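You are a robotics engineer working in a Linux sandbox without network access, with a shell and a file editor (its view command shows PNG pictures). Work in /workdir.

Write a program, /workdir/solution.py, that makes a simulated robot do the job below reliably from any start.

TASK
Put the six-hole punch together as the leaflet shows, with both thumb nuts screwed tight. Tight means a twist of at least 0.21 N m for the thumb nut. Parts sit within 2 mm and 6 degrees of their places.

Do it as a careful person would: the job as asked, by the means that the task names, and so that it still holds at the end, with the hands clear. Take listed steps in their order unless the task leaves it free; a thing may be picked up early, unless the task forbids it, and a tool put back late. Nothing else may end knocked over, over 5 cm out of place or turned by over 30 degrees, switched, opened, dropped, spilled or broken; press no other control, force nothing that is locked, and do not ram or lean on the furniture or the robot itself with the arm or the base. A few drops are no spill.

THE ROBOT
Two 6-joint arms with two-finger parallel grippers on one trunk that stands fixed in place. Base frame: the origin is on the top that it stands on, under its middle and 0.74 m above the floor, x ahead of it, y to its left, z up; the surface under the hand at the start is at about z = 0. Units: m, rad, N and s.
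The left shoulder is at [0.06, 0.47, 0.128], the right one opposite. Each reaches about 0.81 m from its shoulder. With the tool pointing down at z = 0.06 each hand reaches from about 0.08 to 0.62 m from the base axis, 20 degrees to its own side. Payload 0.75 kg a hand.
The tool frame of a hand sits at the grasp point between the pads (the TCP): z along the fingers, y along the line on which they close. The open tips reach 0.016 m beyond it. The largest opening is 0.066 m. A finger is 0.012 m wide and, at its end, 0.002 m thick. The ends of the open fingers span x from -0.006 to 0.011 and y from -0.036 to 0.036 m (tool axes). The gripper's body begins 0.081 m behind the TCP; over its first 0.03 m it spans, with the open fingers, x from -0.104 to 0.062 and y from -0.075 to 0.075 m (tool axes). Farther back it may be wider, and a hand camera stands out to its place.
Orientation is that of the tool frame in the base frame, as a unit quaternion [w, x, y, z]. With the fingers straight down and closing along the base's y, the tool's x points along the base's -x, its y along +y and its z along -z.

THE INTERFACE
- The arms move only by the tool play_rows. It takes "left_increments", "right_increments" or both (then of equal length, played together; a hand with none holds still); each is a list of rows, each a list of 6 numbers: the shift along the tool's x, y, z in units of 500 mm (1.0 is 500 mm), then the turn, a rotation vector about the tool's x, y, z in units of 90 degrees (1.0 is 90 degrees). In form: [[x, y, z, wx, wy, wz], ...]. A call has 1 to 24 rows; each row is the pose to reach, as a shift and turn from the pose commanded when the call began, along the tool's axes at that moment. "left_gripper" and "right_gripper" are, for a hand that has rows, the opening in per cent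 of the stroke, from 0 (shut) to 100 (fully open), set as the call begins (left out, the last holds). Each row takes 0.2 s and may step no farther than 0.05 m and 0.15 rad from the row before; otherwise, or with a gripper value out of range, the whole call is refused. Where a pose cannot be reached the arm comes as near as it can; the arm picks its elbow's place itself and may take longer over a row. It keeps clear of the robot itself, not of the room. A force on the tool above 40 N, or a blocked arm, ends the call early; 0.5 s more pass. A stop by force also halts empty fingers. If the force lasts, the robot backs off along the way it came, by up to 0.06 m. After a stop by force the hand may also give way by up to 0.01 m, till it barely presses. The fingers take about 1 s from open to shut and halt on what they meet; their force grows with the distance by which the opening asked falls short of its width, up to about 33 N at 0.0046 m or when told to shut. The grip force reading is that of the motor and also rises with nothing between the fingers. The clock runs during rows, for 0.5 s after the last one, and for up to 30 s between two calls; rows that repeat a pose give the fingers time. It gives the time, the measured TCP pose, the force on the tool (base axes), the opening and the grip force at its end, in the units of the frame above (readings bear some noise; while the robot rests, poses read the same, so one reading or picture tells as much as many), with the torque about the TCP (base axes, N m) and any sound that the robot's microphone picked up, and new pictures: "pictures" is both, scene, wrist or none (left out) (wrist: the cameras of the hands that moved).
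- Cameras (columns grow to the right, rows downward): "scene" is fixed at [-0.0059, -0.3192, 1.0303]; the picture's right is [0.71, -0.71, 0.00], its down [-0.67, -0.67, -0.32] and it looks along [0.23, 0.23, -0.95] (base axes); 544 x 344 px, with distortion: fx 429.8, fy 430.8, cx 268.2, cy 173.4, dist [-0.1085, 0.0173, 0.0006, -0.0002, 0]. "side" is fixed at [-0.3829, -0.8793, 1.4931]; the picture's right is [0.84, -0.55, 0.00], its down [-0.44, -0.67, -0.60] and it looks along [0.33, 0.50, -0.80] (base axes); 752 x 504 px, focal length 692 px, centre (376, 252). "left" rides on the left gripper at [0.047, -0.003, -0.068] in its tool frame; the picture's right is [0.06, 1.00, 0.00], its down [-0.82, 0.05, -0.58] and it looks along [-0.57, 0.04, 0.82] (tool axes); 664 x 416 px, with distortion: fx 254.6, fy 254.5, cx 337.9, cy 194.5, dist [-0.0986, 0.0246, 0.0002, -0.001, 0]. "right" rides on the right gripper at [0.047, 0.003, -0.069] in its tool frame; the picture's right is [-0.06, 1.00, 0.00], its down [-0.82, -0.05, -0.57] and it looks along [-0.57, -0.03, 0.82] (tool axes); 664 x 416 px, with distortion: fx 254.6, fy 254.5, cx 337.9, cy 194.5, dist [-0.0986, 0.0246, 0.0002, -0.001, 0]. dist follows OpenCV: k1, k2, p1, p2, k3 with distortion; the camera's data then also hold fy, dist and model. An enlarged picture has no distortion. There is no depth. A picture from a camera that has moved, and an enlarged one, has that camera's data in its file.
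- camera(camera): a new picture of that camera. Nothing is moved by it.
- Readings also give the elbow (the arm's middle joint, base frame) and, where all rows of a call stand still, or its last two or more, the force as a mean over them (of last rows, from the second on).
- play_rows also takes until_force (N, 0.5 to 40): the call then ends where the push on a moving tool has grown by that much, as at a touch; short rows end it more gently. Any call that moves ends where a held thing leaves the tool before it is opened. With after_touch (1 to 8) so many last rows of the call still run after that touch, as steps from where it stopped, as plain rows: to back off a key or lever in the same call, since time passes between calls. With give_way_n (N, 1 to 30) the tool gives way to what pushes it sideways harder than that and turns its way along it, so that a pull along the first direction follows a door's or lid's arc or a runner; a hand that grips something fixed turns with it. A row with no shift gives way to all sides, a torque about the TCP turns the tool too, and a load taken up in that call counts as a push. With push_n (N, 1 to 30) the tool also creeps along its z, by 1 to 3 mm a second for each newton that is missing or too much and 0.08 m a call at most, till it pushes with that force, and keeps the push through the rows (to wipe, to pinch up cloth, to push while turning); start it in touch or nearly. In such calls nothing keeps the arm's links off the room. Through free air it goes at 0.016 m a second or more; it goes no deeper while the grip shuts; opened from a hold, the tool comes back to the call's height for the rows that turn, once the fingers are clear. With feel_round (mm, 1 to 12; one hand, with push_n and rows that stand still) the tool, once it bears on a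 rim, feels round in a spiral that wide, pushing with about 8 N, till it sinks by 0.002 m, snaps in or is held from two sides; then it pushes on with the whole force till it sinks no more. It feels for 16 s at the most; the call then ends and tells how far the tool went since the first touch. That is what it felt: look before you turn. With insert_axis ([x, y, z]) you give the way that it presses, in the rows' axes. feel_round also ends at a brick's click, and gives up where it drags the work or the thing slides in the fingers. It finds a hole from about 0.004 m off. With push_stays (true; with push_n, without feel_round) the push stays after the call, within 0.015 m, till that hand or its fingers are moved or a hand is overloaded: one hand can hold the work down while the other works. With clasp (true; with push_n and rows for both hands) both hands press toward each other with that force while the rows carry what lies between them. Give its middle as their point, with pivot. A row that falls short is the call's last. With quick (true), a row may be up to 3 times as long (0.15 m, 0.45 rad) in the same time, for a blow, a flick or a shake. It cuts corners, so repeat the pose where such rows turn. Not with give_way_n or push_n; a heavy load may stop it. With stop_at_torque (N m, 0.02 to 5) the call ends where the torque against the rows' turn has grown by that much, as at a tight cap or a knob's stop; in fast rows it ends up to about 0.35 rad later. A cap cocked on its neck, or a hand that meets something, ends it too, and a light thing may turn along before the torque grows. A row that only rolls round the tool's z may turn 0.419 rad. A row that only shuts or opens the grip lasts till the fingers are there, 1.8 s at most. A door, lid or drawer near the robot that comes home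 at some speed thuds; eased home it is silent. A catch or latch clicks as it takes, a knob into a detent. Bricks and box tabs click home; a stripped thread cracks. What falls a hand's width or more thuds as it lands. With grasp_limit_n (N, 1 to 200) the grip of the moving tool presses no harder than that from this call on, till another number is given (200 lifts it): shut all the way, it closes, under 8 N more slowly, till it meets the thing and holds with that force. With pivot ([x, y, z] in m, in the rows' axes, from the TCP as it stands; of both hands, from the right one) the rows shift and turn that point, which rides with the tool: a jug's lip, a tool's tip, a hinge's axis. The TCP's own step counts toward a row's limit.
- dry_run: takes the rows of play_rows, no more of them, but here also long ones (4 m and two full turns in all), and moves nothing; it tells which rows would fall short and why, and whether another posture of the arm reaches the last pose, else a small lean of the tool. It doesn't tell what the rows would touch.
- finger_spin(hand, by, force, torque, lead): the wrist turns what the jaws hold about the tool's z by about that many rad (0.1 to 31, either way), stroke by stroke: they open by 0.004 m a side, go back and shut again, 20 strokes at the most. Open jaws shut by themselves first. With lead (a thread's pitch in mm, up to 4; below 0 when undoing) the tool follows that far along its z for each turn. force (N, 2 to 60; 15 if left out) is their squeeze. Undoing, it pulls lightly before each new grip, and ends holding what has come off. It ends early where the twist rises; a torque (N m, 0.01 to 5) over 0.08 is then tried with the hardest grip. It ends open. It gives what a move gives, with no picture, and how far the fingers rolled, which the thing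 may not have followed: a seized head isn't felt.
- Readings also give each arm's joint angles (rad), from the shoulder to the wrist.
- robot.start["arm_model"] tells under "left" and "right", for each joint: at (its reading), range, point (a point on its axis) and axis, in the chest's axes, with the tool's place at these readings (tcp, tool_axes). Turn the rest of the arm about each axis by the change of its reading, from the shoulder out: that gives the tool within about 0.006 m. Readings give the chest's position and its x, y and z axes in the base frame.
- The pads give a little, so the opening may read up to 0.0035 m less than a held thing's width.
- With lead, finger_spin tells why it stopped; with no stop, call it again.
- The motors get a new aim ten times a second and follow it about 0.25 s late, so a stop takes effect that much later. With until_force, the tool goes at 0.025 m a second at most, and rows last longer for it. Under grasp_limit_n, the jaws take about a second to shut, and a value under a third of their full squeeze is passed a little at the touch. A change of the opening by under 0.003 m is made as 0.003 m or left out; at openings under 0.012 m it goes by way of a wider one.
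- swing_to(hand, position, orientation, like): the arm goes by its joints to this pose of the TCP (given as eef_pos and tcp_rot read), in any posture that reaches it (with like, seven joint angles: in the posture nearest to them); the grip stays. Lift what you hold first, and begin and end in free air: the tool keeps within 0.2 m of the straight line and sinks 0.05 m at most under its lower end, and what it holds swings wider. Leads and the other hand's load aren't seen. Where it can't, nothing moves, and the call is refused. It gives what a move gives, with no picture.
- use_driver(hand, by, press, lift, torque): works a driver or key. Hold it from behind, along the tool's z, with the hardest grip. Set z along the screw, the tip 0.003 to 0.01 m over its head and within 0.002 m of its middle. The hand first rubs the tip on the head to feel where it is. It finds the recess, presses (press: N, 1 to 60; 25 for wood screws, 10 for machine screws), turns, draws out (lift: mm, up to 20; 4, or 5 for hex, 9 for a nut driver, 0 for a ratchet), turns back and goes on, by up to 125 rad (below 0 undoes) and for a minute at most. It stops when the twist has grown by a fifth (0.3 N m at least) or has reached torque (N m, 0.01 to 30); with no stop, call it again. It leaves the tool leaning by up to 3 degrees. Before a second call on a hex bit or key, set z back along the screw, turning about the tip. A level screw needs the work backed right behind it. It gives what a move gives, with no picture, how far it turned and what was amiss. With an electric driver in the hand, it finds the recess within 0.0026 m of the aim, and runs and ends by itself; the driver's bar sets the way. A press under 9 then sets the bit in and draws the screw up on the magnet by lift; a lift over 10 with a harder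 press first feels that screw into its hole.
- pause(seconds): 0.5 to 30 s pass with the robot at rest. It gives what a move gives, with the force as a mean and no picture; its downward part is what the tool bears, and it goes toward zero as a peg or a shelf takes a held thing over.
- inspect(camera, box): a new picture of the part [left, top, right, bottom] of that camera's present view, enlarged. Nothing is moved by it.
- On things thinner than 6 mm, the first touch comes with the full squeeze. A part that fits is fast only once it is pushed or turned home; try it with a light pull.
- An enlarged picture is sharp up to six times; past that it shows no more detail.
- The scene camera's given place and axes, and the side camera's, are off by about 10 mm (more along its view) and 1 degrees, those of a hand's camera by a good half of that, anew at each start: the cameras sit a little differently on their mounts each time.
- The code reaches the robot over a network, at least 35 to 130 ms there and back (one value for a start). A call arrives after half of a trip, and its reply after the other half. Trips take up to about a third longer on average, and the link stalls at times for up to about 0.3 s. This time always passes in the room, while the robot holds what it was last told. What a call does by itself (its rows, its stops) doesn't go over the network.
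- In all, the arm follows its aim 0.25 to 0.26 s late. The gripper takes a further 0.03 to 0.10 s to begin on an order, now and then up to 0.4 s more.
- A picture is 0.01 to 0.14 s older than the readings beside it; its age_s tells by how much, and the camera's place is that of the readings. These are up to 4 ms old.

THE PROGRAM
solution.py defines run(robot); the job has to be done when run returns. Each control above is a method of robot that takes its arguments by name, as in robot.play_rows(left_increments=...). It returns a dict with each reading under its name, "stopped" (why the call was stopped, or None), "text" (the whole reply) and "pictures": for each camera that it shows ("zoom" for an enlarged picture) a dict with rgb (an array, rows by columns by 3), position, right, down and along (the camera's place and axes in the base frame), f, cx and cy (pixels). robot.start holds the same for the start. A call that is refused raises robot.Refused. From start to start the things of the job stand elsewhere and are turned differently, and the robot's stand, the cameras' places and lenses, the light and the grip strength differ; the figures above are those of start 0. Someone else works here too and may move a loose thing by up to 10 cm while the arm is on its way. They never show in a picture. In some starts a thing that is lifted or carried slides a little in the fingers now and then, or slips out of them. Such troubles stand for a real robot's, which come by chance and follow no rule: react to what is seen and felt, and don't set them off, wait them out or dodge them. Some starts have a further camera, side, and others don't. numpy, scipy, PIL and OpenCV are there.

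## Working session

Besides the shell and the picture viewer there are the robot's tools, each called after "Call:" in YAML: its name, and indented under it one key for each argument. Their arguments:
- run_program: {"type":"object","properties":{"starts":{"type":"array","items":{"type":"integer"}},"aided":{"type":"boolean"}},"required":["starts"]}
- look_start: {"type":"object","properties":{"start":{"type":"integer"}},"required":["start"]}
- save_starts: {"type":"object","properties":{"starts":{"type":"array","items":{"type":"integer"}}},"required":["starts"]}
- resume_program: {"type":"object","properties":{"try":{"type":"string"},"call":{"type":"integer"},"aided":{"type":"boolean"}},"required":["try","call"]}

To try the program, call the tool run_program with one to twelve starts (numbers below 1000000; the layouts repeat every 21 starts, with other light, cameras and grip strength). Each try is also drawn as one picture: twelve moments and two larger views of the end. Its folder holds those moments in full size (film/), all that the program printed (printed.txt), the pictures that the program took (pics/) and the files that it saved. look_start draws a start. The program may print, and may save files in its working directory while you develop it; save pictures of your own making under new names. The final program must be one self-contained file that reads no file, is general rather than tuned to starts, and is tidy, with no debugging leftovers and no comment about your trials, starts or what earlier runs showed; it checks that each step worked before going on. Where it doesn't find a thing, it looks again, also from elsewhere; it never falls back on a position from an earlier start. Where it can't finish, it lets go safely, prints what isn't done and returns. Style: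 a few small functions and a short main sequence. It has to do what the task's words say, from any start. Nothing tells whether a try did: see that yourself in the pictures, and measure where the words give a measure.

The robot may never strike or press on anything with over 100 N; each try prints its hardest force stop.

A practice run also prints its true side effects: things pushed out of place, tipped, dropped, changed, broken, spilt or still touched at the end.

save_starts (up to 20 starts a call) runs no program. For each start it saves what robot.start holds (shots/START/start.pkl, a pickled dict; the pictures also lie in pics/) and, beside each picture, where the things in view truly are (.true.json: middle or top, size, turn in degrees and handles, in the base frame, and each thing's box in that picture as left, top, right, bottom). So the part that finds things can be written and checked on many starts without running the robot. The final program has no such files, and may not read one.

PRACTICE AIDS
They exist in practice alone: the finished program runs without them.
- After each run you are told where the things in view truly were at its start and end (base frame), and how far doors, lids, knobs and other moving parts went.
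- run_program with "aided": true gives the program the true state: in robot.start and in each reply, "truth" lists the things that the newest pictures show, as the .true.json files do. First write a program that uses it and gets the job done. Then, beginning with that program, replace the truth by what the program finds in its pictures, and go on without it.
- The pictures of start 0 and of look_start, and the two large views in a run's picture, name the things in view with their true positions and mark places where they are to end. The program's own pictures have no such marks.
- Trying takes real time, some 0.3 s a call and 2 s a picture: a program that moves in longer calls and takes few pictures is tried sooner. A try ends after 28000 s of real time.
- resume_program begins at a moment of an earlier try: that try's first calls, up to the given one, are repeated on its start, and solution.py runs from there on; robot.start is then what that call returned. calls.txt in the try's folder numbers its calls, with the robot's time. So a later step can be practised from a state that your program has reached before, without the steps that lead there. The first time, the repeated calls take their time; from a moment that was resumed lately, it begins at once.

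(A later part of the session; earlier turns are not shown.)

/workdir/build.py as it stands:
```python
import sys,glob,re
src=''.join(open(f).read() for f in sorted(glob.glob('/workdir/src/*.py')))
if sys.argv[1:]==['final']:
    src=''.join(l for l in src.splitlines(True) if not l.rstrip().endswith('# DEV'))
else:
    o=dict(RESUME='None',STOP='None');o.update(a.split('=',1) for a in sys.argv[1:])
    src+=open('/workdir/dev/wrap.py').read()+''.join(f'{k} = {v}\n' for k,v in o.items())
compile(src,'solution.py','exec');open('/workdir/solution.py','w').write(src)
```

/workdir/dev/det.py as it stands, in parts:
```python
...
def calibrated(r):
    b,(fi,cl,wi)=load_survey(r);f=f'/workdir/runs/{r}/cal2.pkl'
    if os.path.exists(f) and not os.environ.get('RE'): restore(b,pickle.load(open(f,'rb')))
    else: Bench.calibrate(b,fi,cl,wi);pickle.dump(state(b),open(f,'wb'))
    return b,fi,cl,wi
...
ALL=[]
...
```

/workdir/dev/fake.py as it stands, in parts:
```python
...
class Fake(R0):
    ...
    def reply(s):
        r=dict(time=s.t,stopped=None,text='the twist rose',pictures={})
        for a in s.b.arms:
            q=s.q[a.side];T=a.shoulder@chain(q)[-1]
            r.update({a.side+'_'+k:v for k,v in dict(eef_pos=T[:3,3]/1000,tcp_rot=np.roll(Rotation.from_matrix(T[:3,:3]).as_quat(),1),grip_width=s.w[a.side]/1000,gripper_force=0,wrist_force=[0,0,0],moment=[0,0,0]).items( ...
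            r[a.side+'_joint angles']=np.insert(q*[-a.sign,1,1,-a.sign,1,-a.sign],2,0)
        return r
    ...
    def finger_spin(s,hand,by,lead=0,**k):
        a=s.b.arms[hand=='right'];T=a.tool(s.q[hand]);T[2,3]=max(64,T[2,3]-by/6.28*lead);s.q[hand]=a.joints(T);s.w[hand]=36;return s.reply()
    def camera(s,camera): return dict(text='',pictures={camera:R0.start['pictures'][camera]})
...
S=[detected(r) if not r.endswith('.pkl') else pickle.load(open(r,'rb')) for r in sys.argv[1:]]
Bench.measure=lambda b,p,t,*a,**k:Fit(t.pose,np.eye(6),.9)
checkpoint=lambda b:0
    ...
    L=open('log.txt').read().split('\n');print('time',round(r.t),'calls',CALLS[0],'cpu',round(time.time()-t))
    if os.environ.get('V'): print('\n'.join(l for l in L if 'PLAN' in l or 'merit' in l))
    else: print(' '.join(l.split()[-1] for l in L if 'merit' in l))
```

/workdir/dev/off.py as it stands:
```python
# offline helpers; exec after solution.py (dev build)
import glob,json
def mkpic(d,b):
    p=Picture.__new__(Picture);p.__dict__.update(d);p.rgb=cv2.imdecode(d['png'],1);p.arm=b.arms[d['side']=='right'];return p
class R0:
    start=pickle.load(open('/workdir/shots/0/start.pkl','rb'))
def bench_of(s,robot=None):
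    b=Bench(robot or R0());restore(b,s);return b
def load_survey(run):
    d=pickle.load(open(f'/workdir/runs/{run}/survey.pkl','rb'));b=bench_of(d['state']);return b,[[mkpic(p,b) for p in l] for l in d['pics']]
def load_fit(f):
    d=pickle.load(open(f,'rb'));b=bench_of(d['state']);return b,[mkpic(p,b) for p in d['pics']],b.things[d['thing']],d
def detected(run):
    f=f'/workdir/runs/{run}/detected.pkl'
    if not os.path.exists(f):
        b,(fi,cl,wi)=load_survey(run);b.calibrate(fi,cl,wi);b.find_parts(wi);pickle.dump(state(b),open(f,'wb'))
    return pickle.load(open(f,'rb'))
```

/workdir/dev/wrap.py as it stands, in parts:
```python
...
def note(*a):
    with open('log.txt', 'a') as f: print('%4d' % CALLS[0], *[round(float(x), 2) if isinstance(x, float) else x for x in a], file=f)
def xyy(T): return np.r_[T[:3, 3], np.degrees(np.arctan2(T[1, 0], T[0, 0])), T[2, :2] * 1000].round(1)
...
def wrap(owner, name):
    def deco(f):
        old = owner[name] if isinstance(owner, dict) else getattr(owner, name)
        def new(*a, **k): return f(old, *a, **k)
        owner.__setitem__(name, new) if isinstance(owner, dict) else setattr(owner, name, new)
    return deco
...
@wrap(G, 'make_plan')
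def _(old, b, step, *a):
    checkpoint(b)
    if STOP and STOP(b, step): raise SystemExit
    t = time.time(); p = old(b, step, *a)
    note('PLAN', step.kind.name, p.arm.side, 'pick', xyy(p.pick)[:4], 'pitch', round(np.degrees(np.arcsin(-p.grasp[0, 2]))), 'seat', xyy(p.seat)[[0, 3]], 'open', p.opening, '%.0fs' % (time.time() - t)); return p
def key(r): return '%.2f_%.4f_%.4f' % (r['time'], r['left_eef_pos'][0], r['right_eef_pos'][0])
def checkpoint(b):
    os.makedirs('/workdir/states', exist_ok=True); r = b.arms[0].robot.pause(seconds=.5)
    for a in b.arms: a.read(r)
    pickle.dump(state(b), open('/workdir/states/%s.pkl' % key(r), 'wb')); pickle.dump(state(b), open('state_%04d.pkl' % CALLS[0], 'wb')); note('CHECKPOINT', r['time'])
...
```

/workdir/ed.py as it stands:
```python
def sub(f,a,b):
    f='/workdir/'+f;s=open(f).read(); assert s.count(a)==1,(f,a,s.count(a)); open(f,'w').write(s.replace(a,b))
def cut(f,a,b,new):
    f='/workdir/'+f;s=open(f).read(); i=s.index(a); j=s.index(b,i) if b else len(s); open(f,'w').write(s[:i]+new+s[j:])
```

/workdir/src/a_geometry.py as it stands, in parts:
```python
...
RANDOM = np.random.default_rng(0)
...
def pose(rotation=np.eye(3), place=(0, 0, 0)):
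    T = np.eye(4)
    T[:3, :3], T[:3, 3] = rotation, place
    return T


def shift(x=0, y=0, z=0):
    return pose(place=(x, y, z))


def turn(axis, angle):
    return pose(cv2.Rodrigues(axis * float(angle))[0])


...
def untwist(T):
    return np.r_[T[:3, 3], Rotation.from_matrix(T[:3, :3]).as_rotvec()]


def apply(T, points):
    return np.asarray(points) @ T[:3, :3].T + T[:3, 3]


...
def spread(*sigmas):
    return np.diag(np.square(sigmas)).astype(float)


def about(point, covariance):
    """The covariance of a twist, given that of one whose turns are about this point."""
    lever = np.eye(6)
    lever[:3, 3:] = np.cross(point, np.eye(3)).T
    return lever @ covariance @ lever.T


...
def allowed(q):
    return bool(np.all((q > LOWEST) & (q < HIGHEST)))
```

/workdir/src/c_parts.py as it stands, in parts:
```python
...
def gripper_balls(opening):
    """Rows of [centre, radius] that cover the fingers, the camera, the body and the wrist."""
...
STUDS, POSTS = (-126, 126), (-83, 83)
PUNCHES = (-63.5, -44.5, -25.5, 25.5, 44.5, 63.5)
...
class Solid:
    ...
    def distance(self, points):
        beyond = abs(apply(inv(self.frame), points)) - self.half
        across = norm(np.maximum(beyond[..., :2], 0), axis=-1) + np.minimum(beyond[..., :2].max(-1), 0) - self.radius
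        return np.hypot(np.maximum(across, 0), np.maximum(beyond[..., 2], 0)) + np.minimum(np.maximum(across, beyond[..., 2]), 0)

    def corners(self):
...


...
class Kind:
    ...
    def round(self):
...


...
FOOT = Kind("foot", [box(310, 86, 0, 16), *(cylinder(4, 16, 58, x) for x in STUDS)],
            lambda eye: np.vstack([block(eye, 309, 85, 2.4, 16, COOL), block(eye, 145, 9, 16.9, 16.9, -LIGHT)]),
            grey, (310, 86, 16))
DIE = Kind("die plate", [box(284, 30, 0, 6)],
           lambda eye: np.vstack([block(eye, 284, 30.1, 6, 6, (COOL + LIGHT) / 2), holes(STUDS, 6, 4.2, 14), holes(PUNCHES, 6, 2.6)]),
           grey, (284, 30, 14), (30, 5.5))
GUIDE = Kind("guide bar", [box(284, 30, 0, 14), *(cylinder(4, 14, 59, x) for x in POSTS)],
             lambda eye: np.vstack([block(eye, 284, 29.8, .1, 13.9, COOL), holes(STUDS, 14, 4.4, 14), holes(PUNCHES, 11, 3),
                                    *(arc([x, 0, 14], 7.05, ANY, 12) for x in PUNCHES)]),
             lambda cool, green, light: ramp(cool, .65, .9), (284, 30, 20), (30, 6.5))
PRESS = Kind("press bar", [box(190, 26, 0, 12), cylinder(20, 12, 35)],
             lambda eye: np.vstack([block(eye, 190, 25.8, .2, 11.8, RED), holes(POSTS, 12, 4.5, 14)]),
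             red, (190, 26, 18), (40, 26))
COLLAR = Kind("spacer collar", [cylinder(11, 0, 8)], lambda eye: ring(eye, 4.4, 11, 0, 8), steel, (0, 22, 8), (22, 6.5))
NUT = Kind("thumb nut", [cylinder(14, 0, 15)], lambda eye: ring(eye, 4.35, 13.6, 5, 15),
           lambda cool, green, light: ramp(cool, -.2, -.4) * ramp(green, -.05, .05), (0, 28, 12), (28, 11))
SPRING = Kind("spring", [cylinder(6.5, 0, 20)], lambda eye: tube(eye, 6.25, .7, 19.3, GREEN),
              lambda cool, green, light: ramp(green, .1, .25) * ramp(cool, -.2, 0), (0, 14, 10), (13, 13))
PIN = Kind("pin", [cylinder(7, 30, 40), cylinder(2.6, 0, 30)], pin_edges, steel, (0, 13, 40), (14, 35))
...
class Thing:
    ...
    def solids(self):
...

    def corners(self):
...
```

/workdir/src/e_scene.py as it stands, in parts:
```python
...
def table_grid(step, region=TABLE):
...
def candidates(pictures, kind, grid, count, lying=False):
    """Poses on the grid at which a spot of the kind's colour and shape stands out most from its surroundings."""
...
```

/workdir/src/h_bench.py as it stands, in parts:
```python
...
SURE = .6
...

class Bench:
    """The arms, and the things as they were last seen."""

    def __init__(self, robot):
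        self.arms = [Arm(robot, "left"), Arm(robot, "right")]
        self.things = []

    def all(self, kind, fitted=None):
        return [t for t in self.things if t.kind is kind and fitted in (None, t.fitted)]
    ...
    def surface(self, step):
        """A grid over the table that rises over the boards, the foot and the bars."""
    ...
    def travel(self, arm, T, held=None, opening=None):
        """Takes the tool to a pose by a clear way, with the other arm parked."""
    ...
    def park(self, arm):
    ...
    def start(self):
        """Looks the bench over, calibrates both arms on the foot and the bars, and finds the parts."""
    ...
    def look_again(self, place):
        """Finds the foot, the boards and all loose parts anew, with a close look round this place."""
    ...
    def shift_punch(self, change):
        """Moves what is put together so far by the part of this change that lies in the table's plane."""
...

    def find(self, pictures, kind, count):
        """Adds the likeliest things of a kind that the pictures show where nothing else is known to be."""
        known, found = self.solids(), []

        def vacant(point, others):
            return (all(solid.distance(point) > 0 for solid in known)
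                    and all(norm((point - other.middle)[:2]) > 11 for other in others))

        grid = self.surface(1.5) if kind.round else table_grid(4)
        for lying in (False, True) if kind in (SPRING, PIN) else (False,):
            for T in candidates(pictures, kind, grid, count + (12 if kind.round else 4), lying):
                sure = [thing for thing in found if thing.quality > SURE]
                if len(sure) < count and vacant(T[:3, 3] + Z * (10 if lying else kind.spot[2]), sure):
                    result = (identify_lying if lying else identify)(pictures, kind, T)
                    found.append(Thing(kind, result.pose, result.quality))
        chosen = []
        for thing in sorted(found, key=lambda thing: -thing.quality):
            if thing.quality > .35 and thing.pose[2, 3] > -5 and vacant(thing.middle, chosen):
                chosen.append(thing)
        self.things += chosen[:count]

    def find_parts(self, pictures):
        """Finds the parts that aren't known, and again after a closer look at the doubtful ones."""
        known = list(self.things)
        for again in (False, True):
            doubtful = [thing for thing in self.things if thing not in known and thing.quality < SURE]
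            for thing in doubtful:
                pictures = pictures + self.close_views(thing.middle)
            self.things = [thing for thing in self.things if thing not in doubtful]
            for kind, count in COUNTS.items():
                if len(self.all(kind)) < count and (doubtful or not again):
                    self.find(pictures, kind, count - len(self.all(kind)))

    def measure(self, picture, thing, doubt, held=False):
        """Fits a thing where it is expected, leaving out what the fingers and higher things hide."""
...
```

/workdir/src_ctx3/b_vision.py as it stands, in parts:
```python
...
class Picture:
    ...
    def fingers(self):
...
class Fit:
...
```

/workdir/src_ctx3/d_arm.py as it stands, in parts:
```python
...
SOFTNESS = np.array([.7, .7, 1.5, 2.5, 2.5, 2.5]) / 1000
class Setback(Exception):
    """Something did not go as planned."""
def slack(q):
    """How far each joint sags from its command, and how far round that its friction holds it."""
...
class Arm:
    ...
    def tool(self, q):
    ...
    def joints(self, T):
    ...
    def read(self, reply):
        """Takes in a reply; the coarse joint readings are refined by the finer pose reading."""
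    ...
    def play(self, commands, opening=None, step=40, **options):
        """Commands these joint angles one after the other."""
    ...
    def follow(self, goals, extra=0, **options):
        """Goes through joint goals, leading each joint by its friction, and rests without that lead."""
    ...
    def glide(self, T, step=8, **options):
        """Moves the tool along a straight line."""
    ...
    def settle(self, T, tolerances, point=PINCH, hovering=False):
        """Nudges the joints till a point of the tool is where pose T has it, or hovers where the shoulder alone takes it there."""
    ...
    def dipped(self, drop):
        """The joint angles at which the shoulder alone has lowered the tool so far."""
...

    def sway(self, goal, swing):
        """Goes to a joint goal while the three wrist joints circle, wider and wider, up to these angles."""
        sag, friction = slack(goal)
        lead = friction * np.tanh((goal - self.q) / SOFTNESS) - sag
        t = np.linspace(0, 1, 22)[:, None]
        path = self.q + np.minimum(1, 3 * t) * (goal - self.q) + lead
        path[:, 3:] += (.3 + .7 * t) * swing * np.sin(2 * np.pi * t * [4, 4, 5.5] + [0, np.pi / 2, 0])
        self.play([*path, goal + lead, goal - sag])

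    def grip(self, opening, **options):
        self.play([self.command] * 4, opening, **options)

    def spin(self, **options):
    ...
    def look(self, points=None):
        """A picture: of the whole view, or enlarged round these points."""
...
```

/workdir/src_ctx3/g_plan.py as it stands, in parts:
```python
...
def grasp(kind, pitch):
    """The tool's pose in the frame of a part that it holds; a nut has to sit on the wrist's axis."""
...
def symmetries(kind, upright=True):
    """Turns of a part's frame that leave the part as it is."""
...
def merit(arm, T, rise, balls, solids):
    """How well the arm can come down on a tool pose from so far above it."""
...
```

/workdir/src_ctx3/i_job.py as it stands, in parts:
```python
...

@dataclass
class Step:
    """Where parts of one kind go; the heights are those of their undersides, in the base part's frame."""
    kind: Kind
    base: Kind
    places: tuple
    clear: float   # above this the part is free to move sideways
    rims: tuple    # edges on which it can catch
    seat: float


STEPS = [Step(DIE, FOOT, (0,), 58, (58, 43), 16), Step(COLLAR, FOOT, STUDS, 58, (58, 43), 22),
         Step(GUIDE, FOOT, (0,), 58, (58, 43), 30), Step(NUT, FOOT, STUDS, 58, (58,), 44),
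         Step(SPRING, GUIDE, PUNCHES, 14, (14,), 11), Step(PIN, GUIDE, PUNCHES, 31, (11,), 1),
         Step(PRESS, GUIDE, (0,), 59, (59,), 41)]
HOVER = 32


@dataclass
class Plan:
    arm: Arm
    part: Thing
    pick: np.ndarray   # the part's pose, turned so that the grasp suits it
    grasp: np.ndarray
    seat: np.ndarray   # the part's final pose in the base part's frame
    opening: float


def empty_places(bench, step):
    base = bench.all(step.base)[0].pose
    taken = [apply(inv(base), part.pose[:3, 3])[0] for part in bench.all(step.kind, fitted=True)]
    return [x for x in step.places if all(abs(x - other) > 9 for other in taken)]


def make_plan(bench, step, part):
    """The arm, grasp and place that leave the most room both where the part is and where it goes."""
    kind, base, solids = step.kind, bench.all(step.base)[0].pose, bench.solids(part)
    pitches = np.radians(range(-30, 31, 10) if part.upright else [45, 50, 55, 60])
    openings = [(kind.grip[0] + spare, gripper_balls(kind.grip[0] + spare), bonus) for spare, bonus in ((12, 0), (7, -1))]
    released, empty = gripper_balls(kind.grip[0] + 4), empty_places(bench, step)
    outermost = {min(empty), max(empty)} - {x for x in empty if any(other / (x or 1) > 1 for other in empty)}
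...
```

```bash
cd /workdir; cat > /tmp/t.py <<'EOF'
__name__='x';exec(open('/workdir/dev/det.py').read())
b,fi,cl,wi=calibrated('010_start1');b.find_parts(wi)
for n,f in ALL:
    if n=='pin' and f.quality>.4:
        t=Thing(PIN,f.pose);print(xyy(f.pose),round(f.quality,2),t.upright,[(o.kind.name,round(min(s.distance(t.middle) for s in o.solids()),1)) for o in b.things if min(s.distance(t.middle) for s in o.solids())<10])
for t in b.things[:7]: print(t.kind.name,xyy(t.pose),t.quality)
EOF
OMP_NUM_THREADS=1 python3 /tmp/t.py
```

```text
[ -12.9 -253.6   -0.6    0.    -2.8    5.2] 0.78 True [('pin', np.float64(-2.6))]
[ 329.  -125.1   -0.8   -0.    12.7   14.8] 0.67 True [('pin', np.float64(-2.6))]
[ 368.3 -163.4    1.    -0.     2.7   10.6] 0.73 True [('pin', np.float64(-2.6))]
[ 390.2 -129.1    0.2   -0.     9.8    6.2] 0.6 True []
[391.4 -91.5   1.   -0.    0.9  12.2] 0.66 True [('pin', np.float64(-2.6))]
[ 42.  -65.1   0.8   0.   -1.9  10.4] 0.7 True [('pin', np.float64(-2.6))]
[ 601.6 -461.5    0.1    0.    -4.     1.2] 0.41 True []
[ 477.5  310.6    3.3  -90.8 -990.4  -59.2] 0.4 False [('spacer collar', np.float64(-1.7))]
[ 169.7 -115.2   17.1   30.1 -989.6   65.7] 0.46 False [('foot', np.float64(3.7))]
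[ -12.9 -253.6   -0.6    0.    -2.6    5.3] 0.78 True [('pin', np.float64(-2.6))]
foot [164.1  36.9  -0.   91.    0.3  -0. ] 1
pin block [ 222.  -213.     0.2   -0.4    2.6    1.3] 1
peg board [225.7 308.6  -0.1  -0.3   2.5   1.6] 1
leaflet [ 467.7 -329.5    0.7   -0.7   -2.2    0.5] 1
guide bar [349.9  45.9  12.6 -90.4  -1.8   2.2] 1
die plate [291.8  46.4  12.7 -90.4  -1.3  10.3] 1
press bar [404.9  45.6  12.8 -90.4  -1.3   3. ] 1
```

```bash
cd /workdir; cat > /tmp/e1.py <<'EOF'
import sys; sys.path.insert(0,'/workdir')
from ed import *
cut('src/h_bench.py','    def find(self','    def find_parts','''    def find(self, pictures, kind, count):
        """Adds the likeliest things of a kind that the pictures show where nothing else is known to be."""
        known, found = self.solids(), []
        grid = self.surface(1.5) if kind.round else table_grid(4)
        for lying in (False, True) if kind in (SPRING, PIN) else (False,):
            for T in candidates(pictures, kind, grid, count + (12 if kind.round else 4), lying):
                sure = [thing for thing in found if thing.quality > SURE]
                if len(sure) < count and vacant(T[:3, 3] + Z * (8 if lying else kind.spot[2] - 2), known, sure):
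                    result = (identify_lying if lying else identify)(pictures, kind, T)
                    thing = Thing(kind, result.pose, result.quality)
                    better = [other for other in found if other.quality > thing.quality]
                    if thing.quality > .35 and thing.pose[2, 3] > -5 and vacant(thing.middle, known, better):
                        found = [other for other in found if vacant(other.middle, [], [thing])] + [thing]
        self.things += sorted(found, key=lambda thing: -thing.quality)[:count]

''')
sub('src/h_bench.py','''class Bench:''','''def vacant(point, solids, things):
    return all(s.distance(point) > 0 for s in solids) and all(norm((point - t.middle)[:2]) > 11 for t in things)


class Bench:''')
cut('src/i_job.py','@dataclass\nclass Step',None,'''@dataclass
class Step:
    """Where parts of one kind go; the heights are those of their undersides, in the base part's frame."""
    kind: Kind
    base: Kind
    places: tuple
    clear: float   # above this the part is free to move sideways
    rims: tuple    # edges on which it can catch
    seat: float


STEPS = [Step(DIE, FOOT, (0,), 58, (58, 43), 16), Step(COLLAR, FOOT, STUDS, 58, (58, 43), 22),
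         Step(GUIDE, FOOT, (0,), 58, (58, 43), 30), Step(NUT, FOOT, STUDS, 58, (58,), 51),
         Step(SPRING, GUIDE, PUNCHES, 14, (14,), 11), Step(PIN, GUIDE, PUNCHES, 31, (11,), 1),
         Step(PRESS, GUIDE, (0,), 59, (59,), 41)]
HOVER, NUT_HOME, PITCH_OF_THREAD = 32, 44, 1.25


@dataclass
class Plan:
    arm: Arm
    pick: np.ndarray   # the part's pose, turned so that the grasp suits it
    grasp: np.ndarray
    seat: np.ndarray   # the part's final pose in the base part's frame
    opening: float


def empty_places(bench, step):
    base = bench.all(step.base)[0].pose
    taken = [apply(inv(base), part.pose[:3, 3])[0] for part in bench.all(step.kind, fitted=True)]
    return [x for x in step.places if all(abs(x - other) > 9 for other in taken)]


def make_plan(bench, step, part, chance):
    """The arm, grasp and place that leave the most room, here and there; with chance, one of the good ones."""
    kind, base, solids = step.kind, bench.all(step.base)[0].pose, bench.solids(part)
    pitches = np.radians(range(-30, 31, 10) if part.upright else [45, 50, 55, 60])
    openings = [(kind.grip[0] + spare, gripper_balls(kind.grip[0] + spare), bonus) for spare, bonus in ((12, 0), (7, -1))]
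    released, empty = gripper_balls(kind.grip[0] + 4), empty_places(bench, step)
    outermost = {min(empty), max(empty)} - {x for x in empty if any(other / (x or 1) > 1 for other in empty)}
    plans = []
    for arm, pitch in product(bench.arms, pitches):
        G = grasp(kind, pitch)
        picks = [(merit(arm, part.pose @ S @ G, HOVER, balls, solids) + bonus + RANDOM.uniform(0, chance), part.pose @ S, opening)
                 for S in symmetries(kind, part.upright) for opening, balls, bonus in openings]
        value, pick, opening = max(picks, key=lambda option: option[0])
        value -= max(2 * pitch, -8 * pitch)
        if value > -np.inf:
            for seat in (shift(x, 0, step.seat) @ S for x in outermost for S in symmetries(kind)):
                there = merit(arm, base @ seat @ G, max(HOVER, step.clear - step.seat + 15), released, solids)
                plans.append((value + there + RANDOM.uniform(0, chance), Plan(arm, pick, G, seat, opening)))
    total, plan = max(plans, key=lambda option: option[0], default=(-np.inf, None))
    note("merit", total)  # DEV
    if total < -25:
        raise Setback(f"no hand can take the {kind.name} where it is")
    return plan


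def picture_of(arm, part):
    return arm.look(part.corners() if part.kind in (COLLAR, SPRING, PIN) else None)


def see_base(bench, base, picture):
    """The pose of the foot or the guide bar as this picture has it."""
    found = bench.measure(picture, base, spread(2, 2, 1, .003, .003, .01))
    if found.quality < .4:
        raise Setback(f"the {base.kind.name} is not where it was")
    bench.shift_punch(found.pose @ inv(base.pose))
    return found.pose


class Fitting:
    """Takes one part to its seat."""

    def __init__(self, bench, step, part, plan):
        self.bench, self.step, self.part, self.plan = bench, step, part, plan
        self.arm, self.kind = plan.arm, step.kind
        self.base, self.held = bench.all(step.base)[0].pose, inv(plan.grasp)

    def tool_at(self, height):
        return self.base @ shift(z=height - self.step.seat) @ self.plan.seat @ inv(self.held)

    def holding(self):
        return abs(self.arm.opening - self.kind.grip[0] + 1.2) < 3

    def check_grip(self):
        if not self.holding():
            raise Setback(f"the {self.kind.name} is not in the fingers")
        self.part.pose = self.arm.tool(self.arm.q) @ self.held

    def fetch(self):
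        """Looks at the part from close by, grips it and lifts it."""
        arm, part, plan, kind = self.arm, self.part, self.plan, self.kind
        part.pose = plan.pick
        self.bench.travel(arm, shift(z=HOVER) @ part.pose @ plan.grasp, opening=plan.opening)
        if not kind.round:
            doubt = spread(3, 3, 1.5, .002, .01, .01)
        elif part.upright:
            doubt = spread(3, 3, 1, .002, .002, .001)
        else:
            doubt = about(Z * kind.grip[1], spread(1, 3, 3, .15, .02, .001))
        found = self.bench.measure(picture_of(arm, part), part, doubt)
        if found.quality < .4:
            raise Setback(f"the {kind.name} is not where it was")
        part.pose = plan.pick = found.pose
        T = part.pose @ plan.grasp
        arm.glide(shift(z=14) @ T, 12)
        arm.glide(T)
        arm.settle(T, (.8, .8, 1, .015, .015, .015))
        arm.grip(0)
        self.held = inv(arm.tool(arm.q)) @ part.pose
        self.held[1, 3] -= apply(self.held, Z * kind.grip[1])[1]
        self.check_grip()
        arm.rise(HOVER)
        self.check_grip()

    def see_part(self, picture):
        """Measures how the part sits in the fingers."""
        self.check_grip()
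        doubt = about(Z * self.kind.grip[1], spread(1.5, .3, 1.5, .005, .03, .0003 if self.kind.round else .01))
        found = self.bench.measure(picture, self.part, doubt, held=True)
        if found.quality < SURE:
            wider = self.bench.measure(picture, self.part, 9 * doubt, held=True)
            found = wider if wider.quality > found.quality + .1 else found
        if found.quality < .3:
            raise Setback(f"the {self.kind.name} has slid in the fingers")
        self.part.pose, self.held = found.pose, inv(self.arm.tool(self.arm.q)) @ found.pose

    def height(self):
        """That of the part's underside, at the higher end of a bar."""
        self.check_grip()
        if not self.kind.round:
            self.see_part(self.arm.look())
        T = inv(self.base) @ self.part.pose
        note("  at", xyy(inv(self.plan.seat) @ T) + [0, 0, self.step.seat, 0, 0, 0], self.arm.robot.last[self.arm.side + "_wrist_force"])  # DEV
        return T[2, 3] + abs(T[2, 0]) * (self.kind.spot[0] / 2 - 15) * (not self.kind.round)

    def aim(self):
        arm, rim = self.arm, self.step.rims[0]
        self.check_grip()
        whole = arm.look()
        self.see_part(picture_of(arm, self.part) if self.kind in (COLLAR, SPRING, PIN) else whole)
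        self.base = see_base(self.bench, self.bench.all(self.step.base)[0], whole)
        arm.glide(self.tool_at(rim + 4))
        tolerances = (.3, .3, 1, .02, .02, .05) if self.kind.round else (.4, .4, 1, .008, .008, .0025)
        arm.settle(self.tool_at(rim - 1), tolerances, self.held[:3, 3], hovering=True)
        above = (inv(self.base) @ arm.tool(arm.q) @ self.held)[2, 3] - rim
        arm.follow([arm.dipped(above + 4)], step=3)

    def work_past(self, rim):
        """Sways the part down on a rim, wider each time, till it has passed."""
        for swing in (.014, .02, .028, None):
            if self.height() < rim - 1.8:
                return True
            if swing:
                self.arm.glide(self.tool_at(rim + 1), 4)
                self.arm.sway(self.arm.joints(self.tool_at(rim - 4)), swing * np.array([1, 1, .7 * (not self.kind.round)]))
        return False

    def lower(self):
        arm, step = self.arm, self.step
        self.aim()
        for rim in step.rims:
            if rim < step.rims[0]:
                arm.glide(self.tool_at(rim - 3.5), 4)
            if not self.work_past(rim):
                return False
        if step.seat < step.rims[-1] - 4:
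            arm.glide(self.tool_at(step.seat - .5), 4)
        return self.work_past(step.seat + 4)

    def insert(self):
        above = self.step.clear + 14
        self.bench.travel(self.arm, self.tool_at(above), held=self.part)
        for _ in range(3):
            if self.lower():
                return
            self.arm.glide(self.tool_at(above), 5)
        raise Setback(f"the {self.kind.name} does not go in")

    def release(self):
        """Lets go, draws back and checks that the part sits in its place."""
        arm, part, base = self.arm, self.part, self.bench.all(self.step.base)[0]
        arm.grip(self.kind.grip[0] + 5)
        part.pose = seated = self.base @ self.plan.seat
        arm.rise(HOVER)
        found = self.bench.measure(picture_of(arm, part), part, spread(1, 1, 2, .02, .02, .005))
        gap = untwist(inv(seated) @ found.pose)
        if found.quality < .3 or gap[2] > 4 or norm(gap[:2]) > 4:
            raise Setback(f"the {self.kind.name} has not stayed in its place")
        part.pose, part.fitted = base.pose @ self.plan.seat, True

    def give_up(self):
        """Puts a part that is still held back where it came from, and draws the hand clear."""
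        arm, home = self.arm, self.plan.pick @ inv(self.held)
        try:
            if self.holding():
                arm.rise(max(0, (self.tool_at(self.step.clear + 14) - arm.tool(arm.q))[2, 3]))
                self.check_grip()
                self.bench.travel(arm, shift(z=HOVER) @ home, held=self.part)
                arm.glide(shift(z=8) @ home)
                arm.settle(home, (.6, .6, 1, .02, .02, .02), self.held[:3, 3], hovering=True)
                arm.glide(home, 4)
        finally:
            arm.grip(self.plan.opening)
            arm.rise(HOVER)


def fit_part(bench, step, chance):
    loose = bench.all(step.kind, fitted=False)
    if not loose:
        raise Setback(f"no {step.kind.name} is to be seen")
    punch = [solid for thing in bench.things if thing.fitted for solid in thing.solids()]
    part = min(loose, key=lambda p: (min(s.distance(p.middle) for s in punch) > 20, p.quality < .5, p.upright))
    bench.focus = part.middle
    fitting = Fitting(bench, step, part, make_plan(bench, step, part, chance))
    try:
        fitting.fetch()
        fitting.insert()
        fitting.release()
    except Setback:
        fitting.give_up()
        raise


def tighten(bench, nut):
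    """Spins a nut that sits on its stud down, with the hand upright, till the twist rises at the guide bar."""
    foot, G, balls, solids = bench.things[0], grasp(NUT, 0), gripper_balls(38), bench.solids(nut)
    stud = apply(inv(foot.pose), nut.pose[:3, 3])[0]
    options = list(product(bench.arms, symmetries(NUT)))
    arm, S = max(options, key=lambda option: min(merit(option[0], nut.pose @ option[1] @ turn(Z, yaw) @ G, HOVER, balls, solids)
                                                 for yaw in (-.8, 0, .8)))
    nut.pose, stopped = nut.pose @ S, False
    seat = inv(foot.pose) @ nut.pose
    bench.travel(arm, shift(z=20) @ nut.pose @ G, opening=38)
    for _ in range(10):
        picture = arm.look()
        base = see_base(bench, foot, picture)
        found = bench.measure(picture, nut, spread(.7, .7, 3, .005, .005, .001))
        note("nut", xyy(inv(base) @ found.pose))  # DEV
        if found.quality < .4:
            raise Setback("a thumb nut is not on its stud")
        seat[2, 3] = (inv(base) @ found.pose)[2, 3]
        nut.pose = foot.pose @ seat
        if stopped and seat[2, 3] < NUT_HOME + 1.2:
            nut.tight = True
            return
        arm.glide(base @ seat @ G)
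        arm.settle(base @ seat @ G, (.4, .4, 1, .01, .01, .05), 0 * Z)
        note("before", xyy(inv(base) @ arm.tool(arm.q)), arm.q)  # DEV
        reply = arm.spin(by=18, lead=PITCH_OF_THREAD, force=15, torque=.35)
        note("after", xyy(inv(base) @ arm.tool(arm.q)), arm.q, arm.opening, reply["time"], reply[arm.side + "_moment"])  # DEV
        stopped = "twist" in (reply["stopped"] or "")
        arm.grip(38)
        arm.rise(20)
        arm.glide(shift(z=20) @ base @ seat @ G, 20)
    raise Setback("a thumb nut does not come tight")


def undone(bench):
    return [step for step in STEPS if empty_places(bench, step)]


def run(robot):
    bench, setbacks = Bench(robot), 0
    bench.start()
    while undone(bench) and setbacks < 6:
        try:
            slack_nuts = [nut for nut in bench.all(NUT, fitted=True) if not nut.tight]
            if slack_nuts:
                tighten(bench, slack_nuts[0])
            else:
                fit_part(bench, undone(bench)[0], min(setbacks, 2))
        except Setback as setback:
            note("SETBACK", setback)  # DEV
            setbacks += 1
            bench.look_again(bench.focus)
    for arm in bench.arms:
        bench.park(arm)
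''')
sub('src/h_bench.py','self.things = []\n','self.things, self.focus = [], None\n')
cut('src/d_arm.py','    def sway','    def grip','''    def rise(self, height):
        """Goes straight up, or as straight as the reach allows."""
        T = self.tool(self.q)
        if allowed(self.joints(shift(z=height) @ T)):
            self.glide(shift(z=height) @ T)
        else:
            self.follow([self.dipped(-height)], step=8)

    def sway(self, goal, swing):
        """Goes slowly to a joint goal while the three wrist joints circle by these angles."""
        sag, friction = slack(goal)
        lead = friction * np.tanh((goal - self.q) / SOFTNESS) * [1, .6, 1, 1, 1, 1] - sag
        t = np.linspace(0, 1, 22)[:, None]
        path = self.q + t * (goal - self.q) + lead
        path[:, 3:] += swing * np.sin(2 * np.pi * t * [4, 4, 5.5] + [0, np.pi / 2, 0])
        self.play([*path, goal + lead, goal - sag])

''')
sub('dev/wrap.py',"def _(old, b, step, *a):\n    checkpoint(b)","def _(old, b, step, *a):\n    checkpoint(b)")
sub('dev/wrap.py',"def key(r)","""@wrap(G, 'tighten')
def _(old, b, *a):
    checkpoint(b); note('TIGHTEN'); return old(b, *a)
def key(r)""")
sub('dev/fake.py',"text='the twist rose'","text=''")
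sub('dev/fake.py',"s.w[hand]=36;return s.reply()","s.w[hand]=36;n=min(s.b.all(NUT),key=lambda n:norm(n.pose[:3,3]-T[:3,3]));n.low=1;return s.reply()|dict(stopped='twist')")
sub('dev/fake.py',"Bench.measure=lambda b,p,t,*a,**k:Fit(t.pose,np.eye(6),.9)","Bench.measure=lambda b,p,t,*a,**k:Fit(t.pose@shift(z=44-t.pose[2,3]) if getattr(t,'low',0) else t.pose,np.eye(6),.9)")
sub('dev/fake.py',"if 'PLAN' in l or 'merit' in l","if 'PLAN' in l or 'merit' in l or 'SETB' in l")
EOF
python3 /tmp/e1.py; python3 build.py; export OMP_NUM_THREADS=1; (python3 dev/det.py 010_start1 009_start16 > v/d1.txt 2>&1 & python3 dev/det.py 010_start10 010_start5 > v/d2.txt 2>&1; wait); cat v/d1.txt v/d2.txt | grep -v -E 'collar|nut' | sed -E 's/\[[-0-9,]*\]//g'; V=1 python3 dev/fake.py 009_start16; python3 dev/fake.py 009_start0 009_start3 009_start9 010_start{1,2,5,7,10}
```

```text
== 010_start1 0s 42s
  spring 0.91 0.90 0.81 0.69 0.63 0.54  
  pin 0.78 0.73@368,-163,1 0.70 0.67 0.66 0.59  rej 0.49
== 009_start16 0s 10s
  spring 0.94 0.94 0.84 0.76 0.75 0.74  
  pin 0.81L 0.81@76,-134,1 0.76 0.75 0.73 0.61  rej 0.40
== 010_start10 0s 39s
  spring 0.94 0.86 0.80 0.75 0.69 0.43  
  pin 0.75 0.73 0.69@160,-118,1 0.68 0.66 0.56  rej 0.48
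== 010_start5 0s 36s
  spring 0.86 0.83 0.82 0.81 0.77 0.71  
  pin 0.70 0.69@357,-339,0 0.69 0.68 0.64 0.58  rej 0.50
time 786 calls 443 cpu 19
   0 merit -4.34
   0 PLAN die plate right pick [278.5 -68.5  12.3  90.9] pitch 0 seat [0. 0.] open 37 0s
  20 merit 0.62
  20 PLAN spacer collar left pick [327.8  89.7   0.4 -60. ] pitch 0 seat [ 126. -165.] open 34 1s
  44 merit 2.86
  44 PLAN spacer collar right pick [  81.9 -265.9    1.1   90. ] pitch 0 seat [-126.  -15.] open 34 1s
  68 merit 4.02
  68 PLAN guide bar right pick [ 327.2 -153.8   11.6   91.4] pitch 0 seat [0. 0.] open 42 0s
  88 merit 5.66
  88 PLAN thumb nut left pick [272.7 361.5  -1.  -30. ] pitch 0 seat [ 126. -165.] open 40 0s
 119 merit 5.22
 119 PLAN thumb nut right pick [  16.7 -122.6    0.3  180. ] pitch 0 seat [-126.  -15.] open 40 1s
 152 merit 4.27
 152 PLAN spring left pick [  14.6  190.2    2.  -105. ] pitch 0 seat [ 63.5 180. ] open 25 1s
 175 merit 4.93
 175 PLAN spring left pick [ 95.8 211.6   1.  -90. ] pitch 0 seat [ 44.5 180. ] open 25 1s
 196 merit 3.84
 196 PLAN spring left pick [342.7 176.6  -2.6 -45. ] pitch 0 seat [ 25.5 180. ] open 25 1s
 217 merit 0.87
 217 PLAN spring left pick [432.4 151.2  -3.2 -45. ] pitch 20 seat [-63.5 -30. ] open 25 0s
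 238 merit 1.31
 238 PLAN spring left pick [442.5  56.1  -0.1 -45. ] pitch 0 seat [-44.5 180. ] open 25 0s
 261 merit 1.26
 261 PLAN spring right pick [459.4  -9.2  -0.6 180. ] pitch 20 seat [-25.5   0. ] open 25 0s
 284 merit -0.39
 284 PLAN pin right pick [ 293.4 -367.1    3.8  149. ] pitch 45 seat [-63.5 -45. ] open 26 0s
 308 merit 2.48
 308 PLAN pin right pick [  76.2 -134.4    1.3   90. ] pitch 0 seat [-44.5 -15. ] open 26 1s
 330 merit 3.2
 330 PLAN pin right pick [ 266.3 -446.6    0.9   15. ] pitch 0 seat [-25.5 -15. ] open 26 1s
 353 merit 2.53
 353 PLAN pin right pick [ 173.5 -282.1    7.2   60. ] pitch 0 seat [63.5  0. ] open 26 1s
 375 merit 3.07
 375 PLAN pin right pick [   3.3 -323.7    0.7  105. ] pitch 0 seat [ 44.5 -15. ] open 26 1s
 397 merit 2.6
 397 PLAN pin right pick [  29.7 -226.2    0.2  105. ] pitch 0 seat [ 25.5 -15. ] open 26 1s
 419 merit 3.33
 419 PLAN press bar right pick [391.4 -66.8  12.1  90.9] pitch 0 seat [0. 0.] open 52 0s
time 811 calls 453 cpu 21
-0.68 0.61 2.21 -2.09 3.98 5.57 5.16 5.76 5.49 4.0 4.57 1.73 3.06 2.29 2.78 -1.06 1.91 0.42 3.26
time 797 calls 449 cpu 20
-1.1 3.01 2.89 -2.47 5.81 5.38 3.72 4.37 4.75 3.16 0.76 -6.28 3.48 3.27 3.29 2.19 1.79 2.4 3.04
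time 760 calls 439 cpu 18
-0.94 -0.05 1.29 -5.1 4.76 5.53 3.41 3.37 4.24 3.52 3.29 2.74 2.69 3.7 2.26 2.2 1.6 3.14 3.1
time 814 calls 449 cpu 19
-0.87 2.03 1.13 -2.78 4.62 6.29 5.6 4.66 4.95 1.64 0.79 -0.35 2.85 1.35 0.17 -0.32 -0.61 0.6 3.18
time 793 calls 445 cpu 23
-1.38 0.34 1.38 2.9 6.37 4.85 5.1 5.09 5.83 1.8 3.61 4.0 1.79 1.86 2.43 1.0 0.21 1.29 3.06
time 800 calls 446 cpu 20
-0.51 1.38 1.48 3.78 4.74 6.87 4.31 5.55 4.76 3.6 4.43 3.95 2.72 1.93 2.68 -1.21 -1.33 -0.44 2.41
time 799 calls 446 cpu 19
-0.71 0.6 2.17 -2.83 4.2 5.94 4.06 5.93 5.02 2.24 5.42 3.46 0.67 1.06 1.47 0.3 0.47 1.31 3.34
time 792 calls 447 cpu 20
-0.68 0.71 1.57 -2.47 5.48 4.21 5.37 6.17 4.54 2.31 4.78 -0.05 2.58 1.04 1.48 0.03 0.38 -0.25 3.36
```

```bash
cd /workdir
python3 build.py; cat >> solution.py <<'EOF'
@wrap(G, 'tighten')
def _(old, b, nut):
    try: old(b, nut)
    except Setback as e:
        note('TIGHTEN FAILED', e); nut.tight = True
        for a in b.arms:
            if not a.parked: a.grip(38); a.rise(30)
EOF
```

```text
(no output)
```

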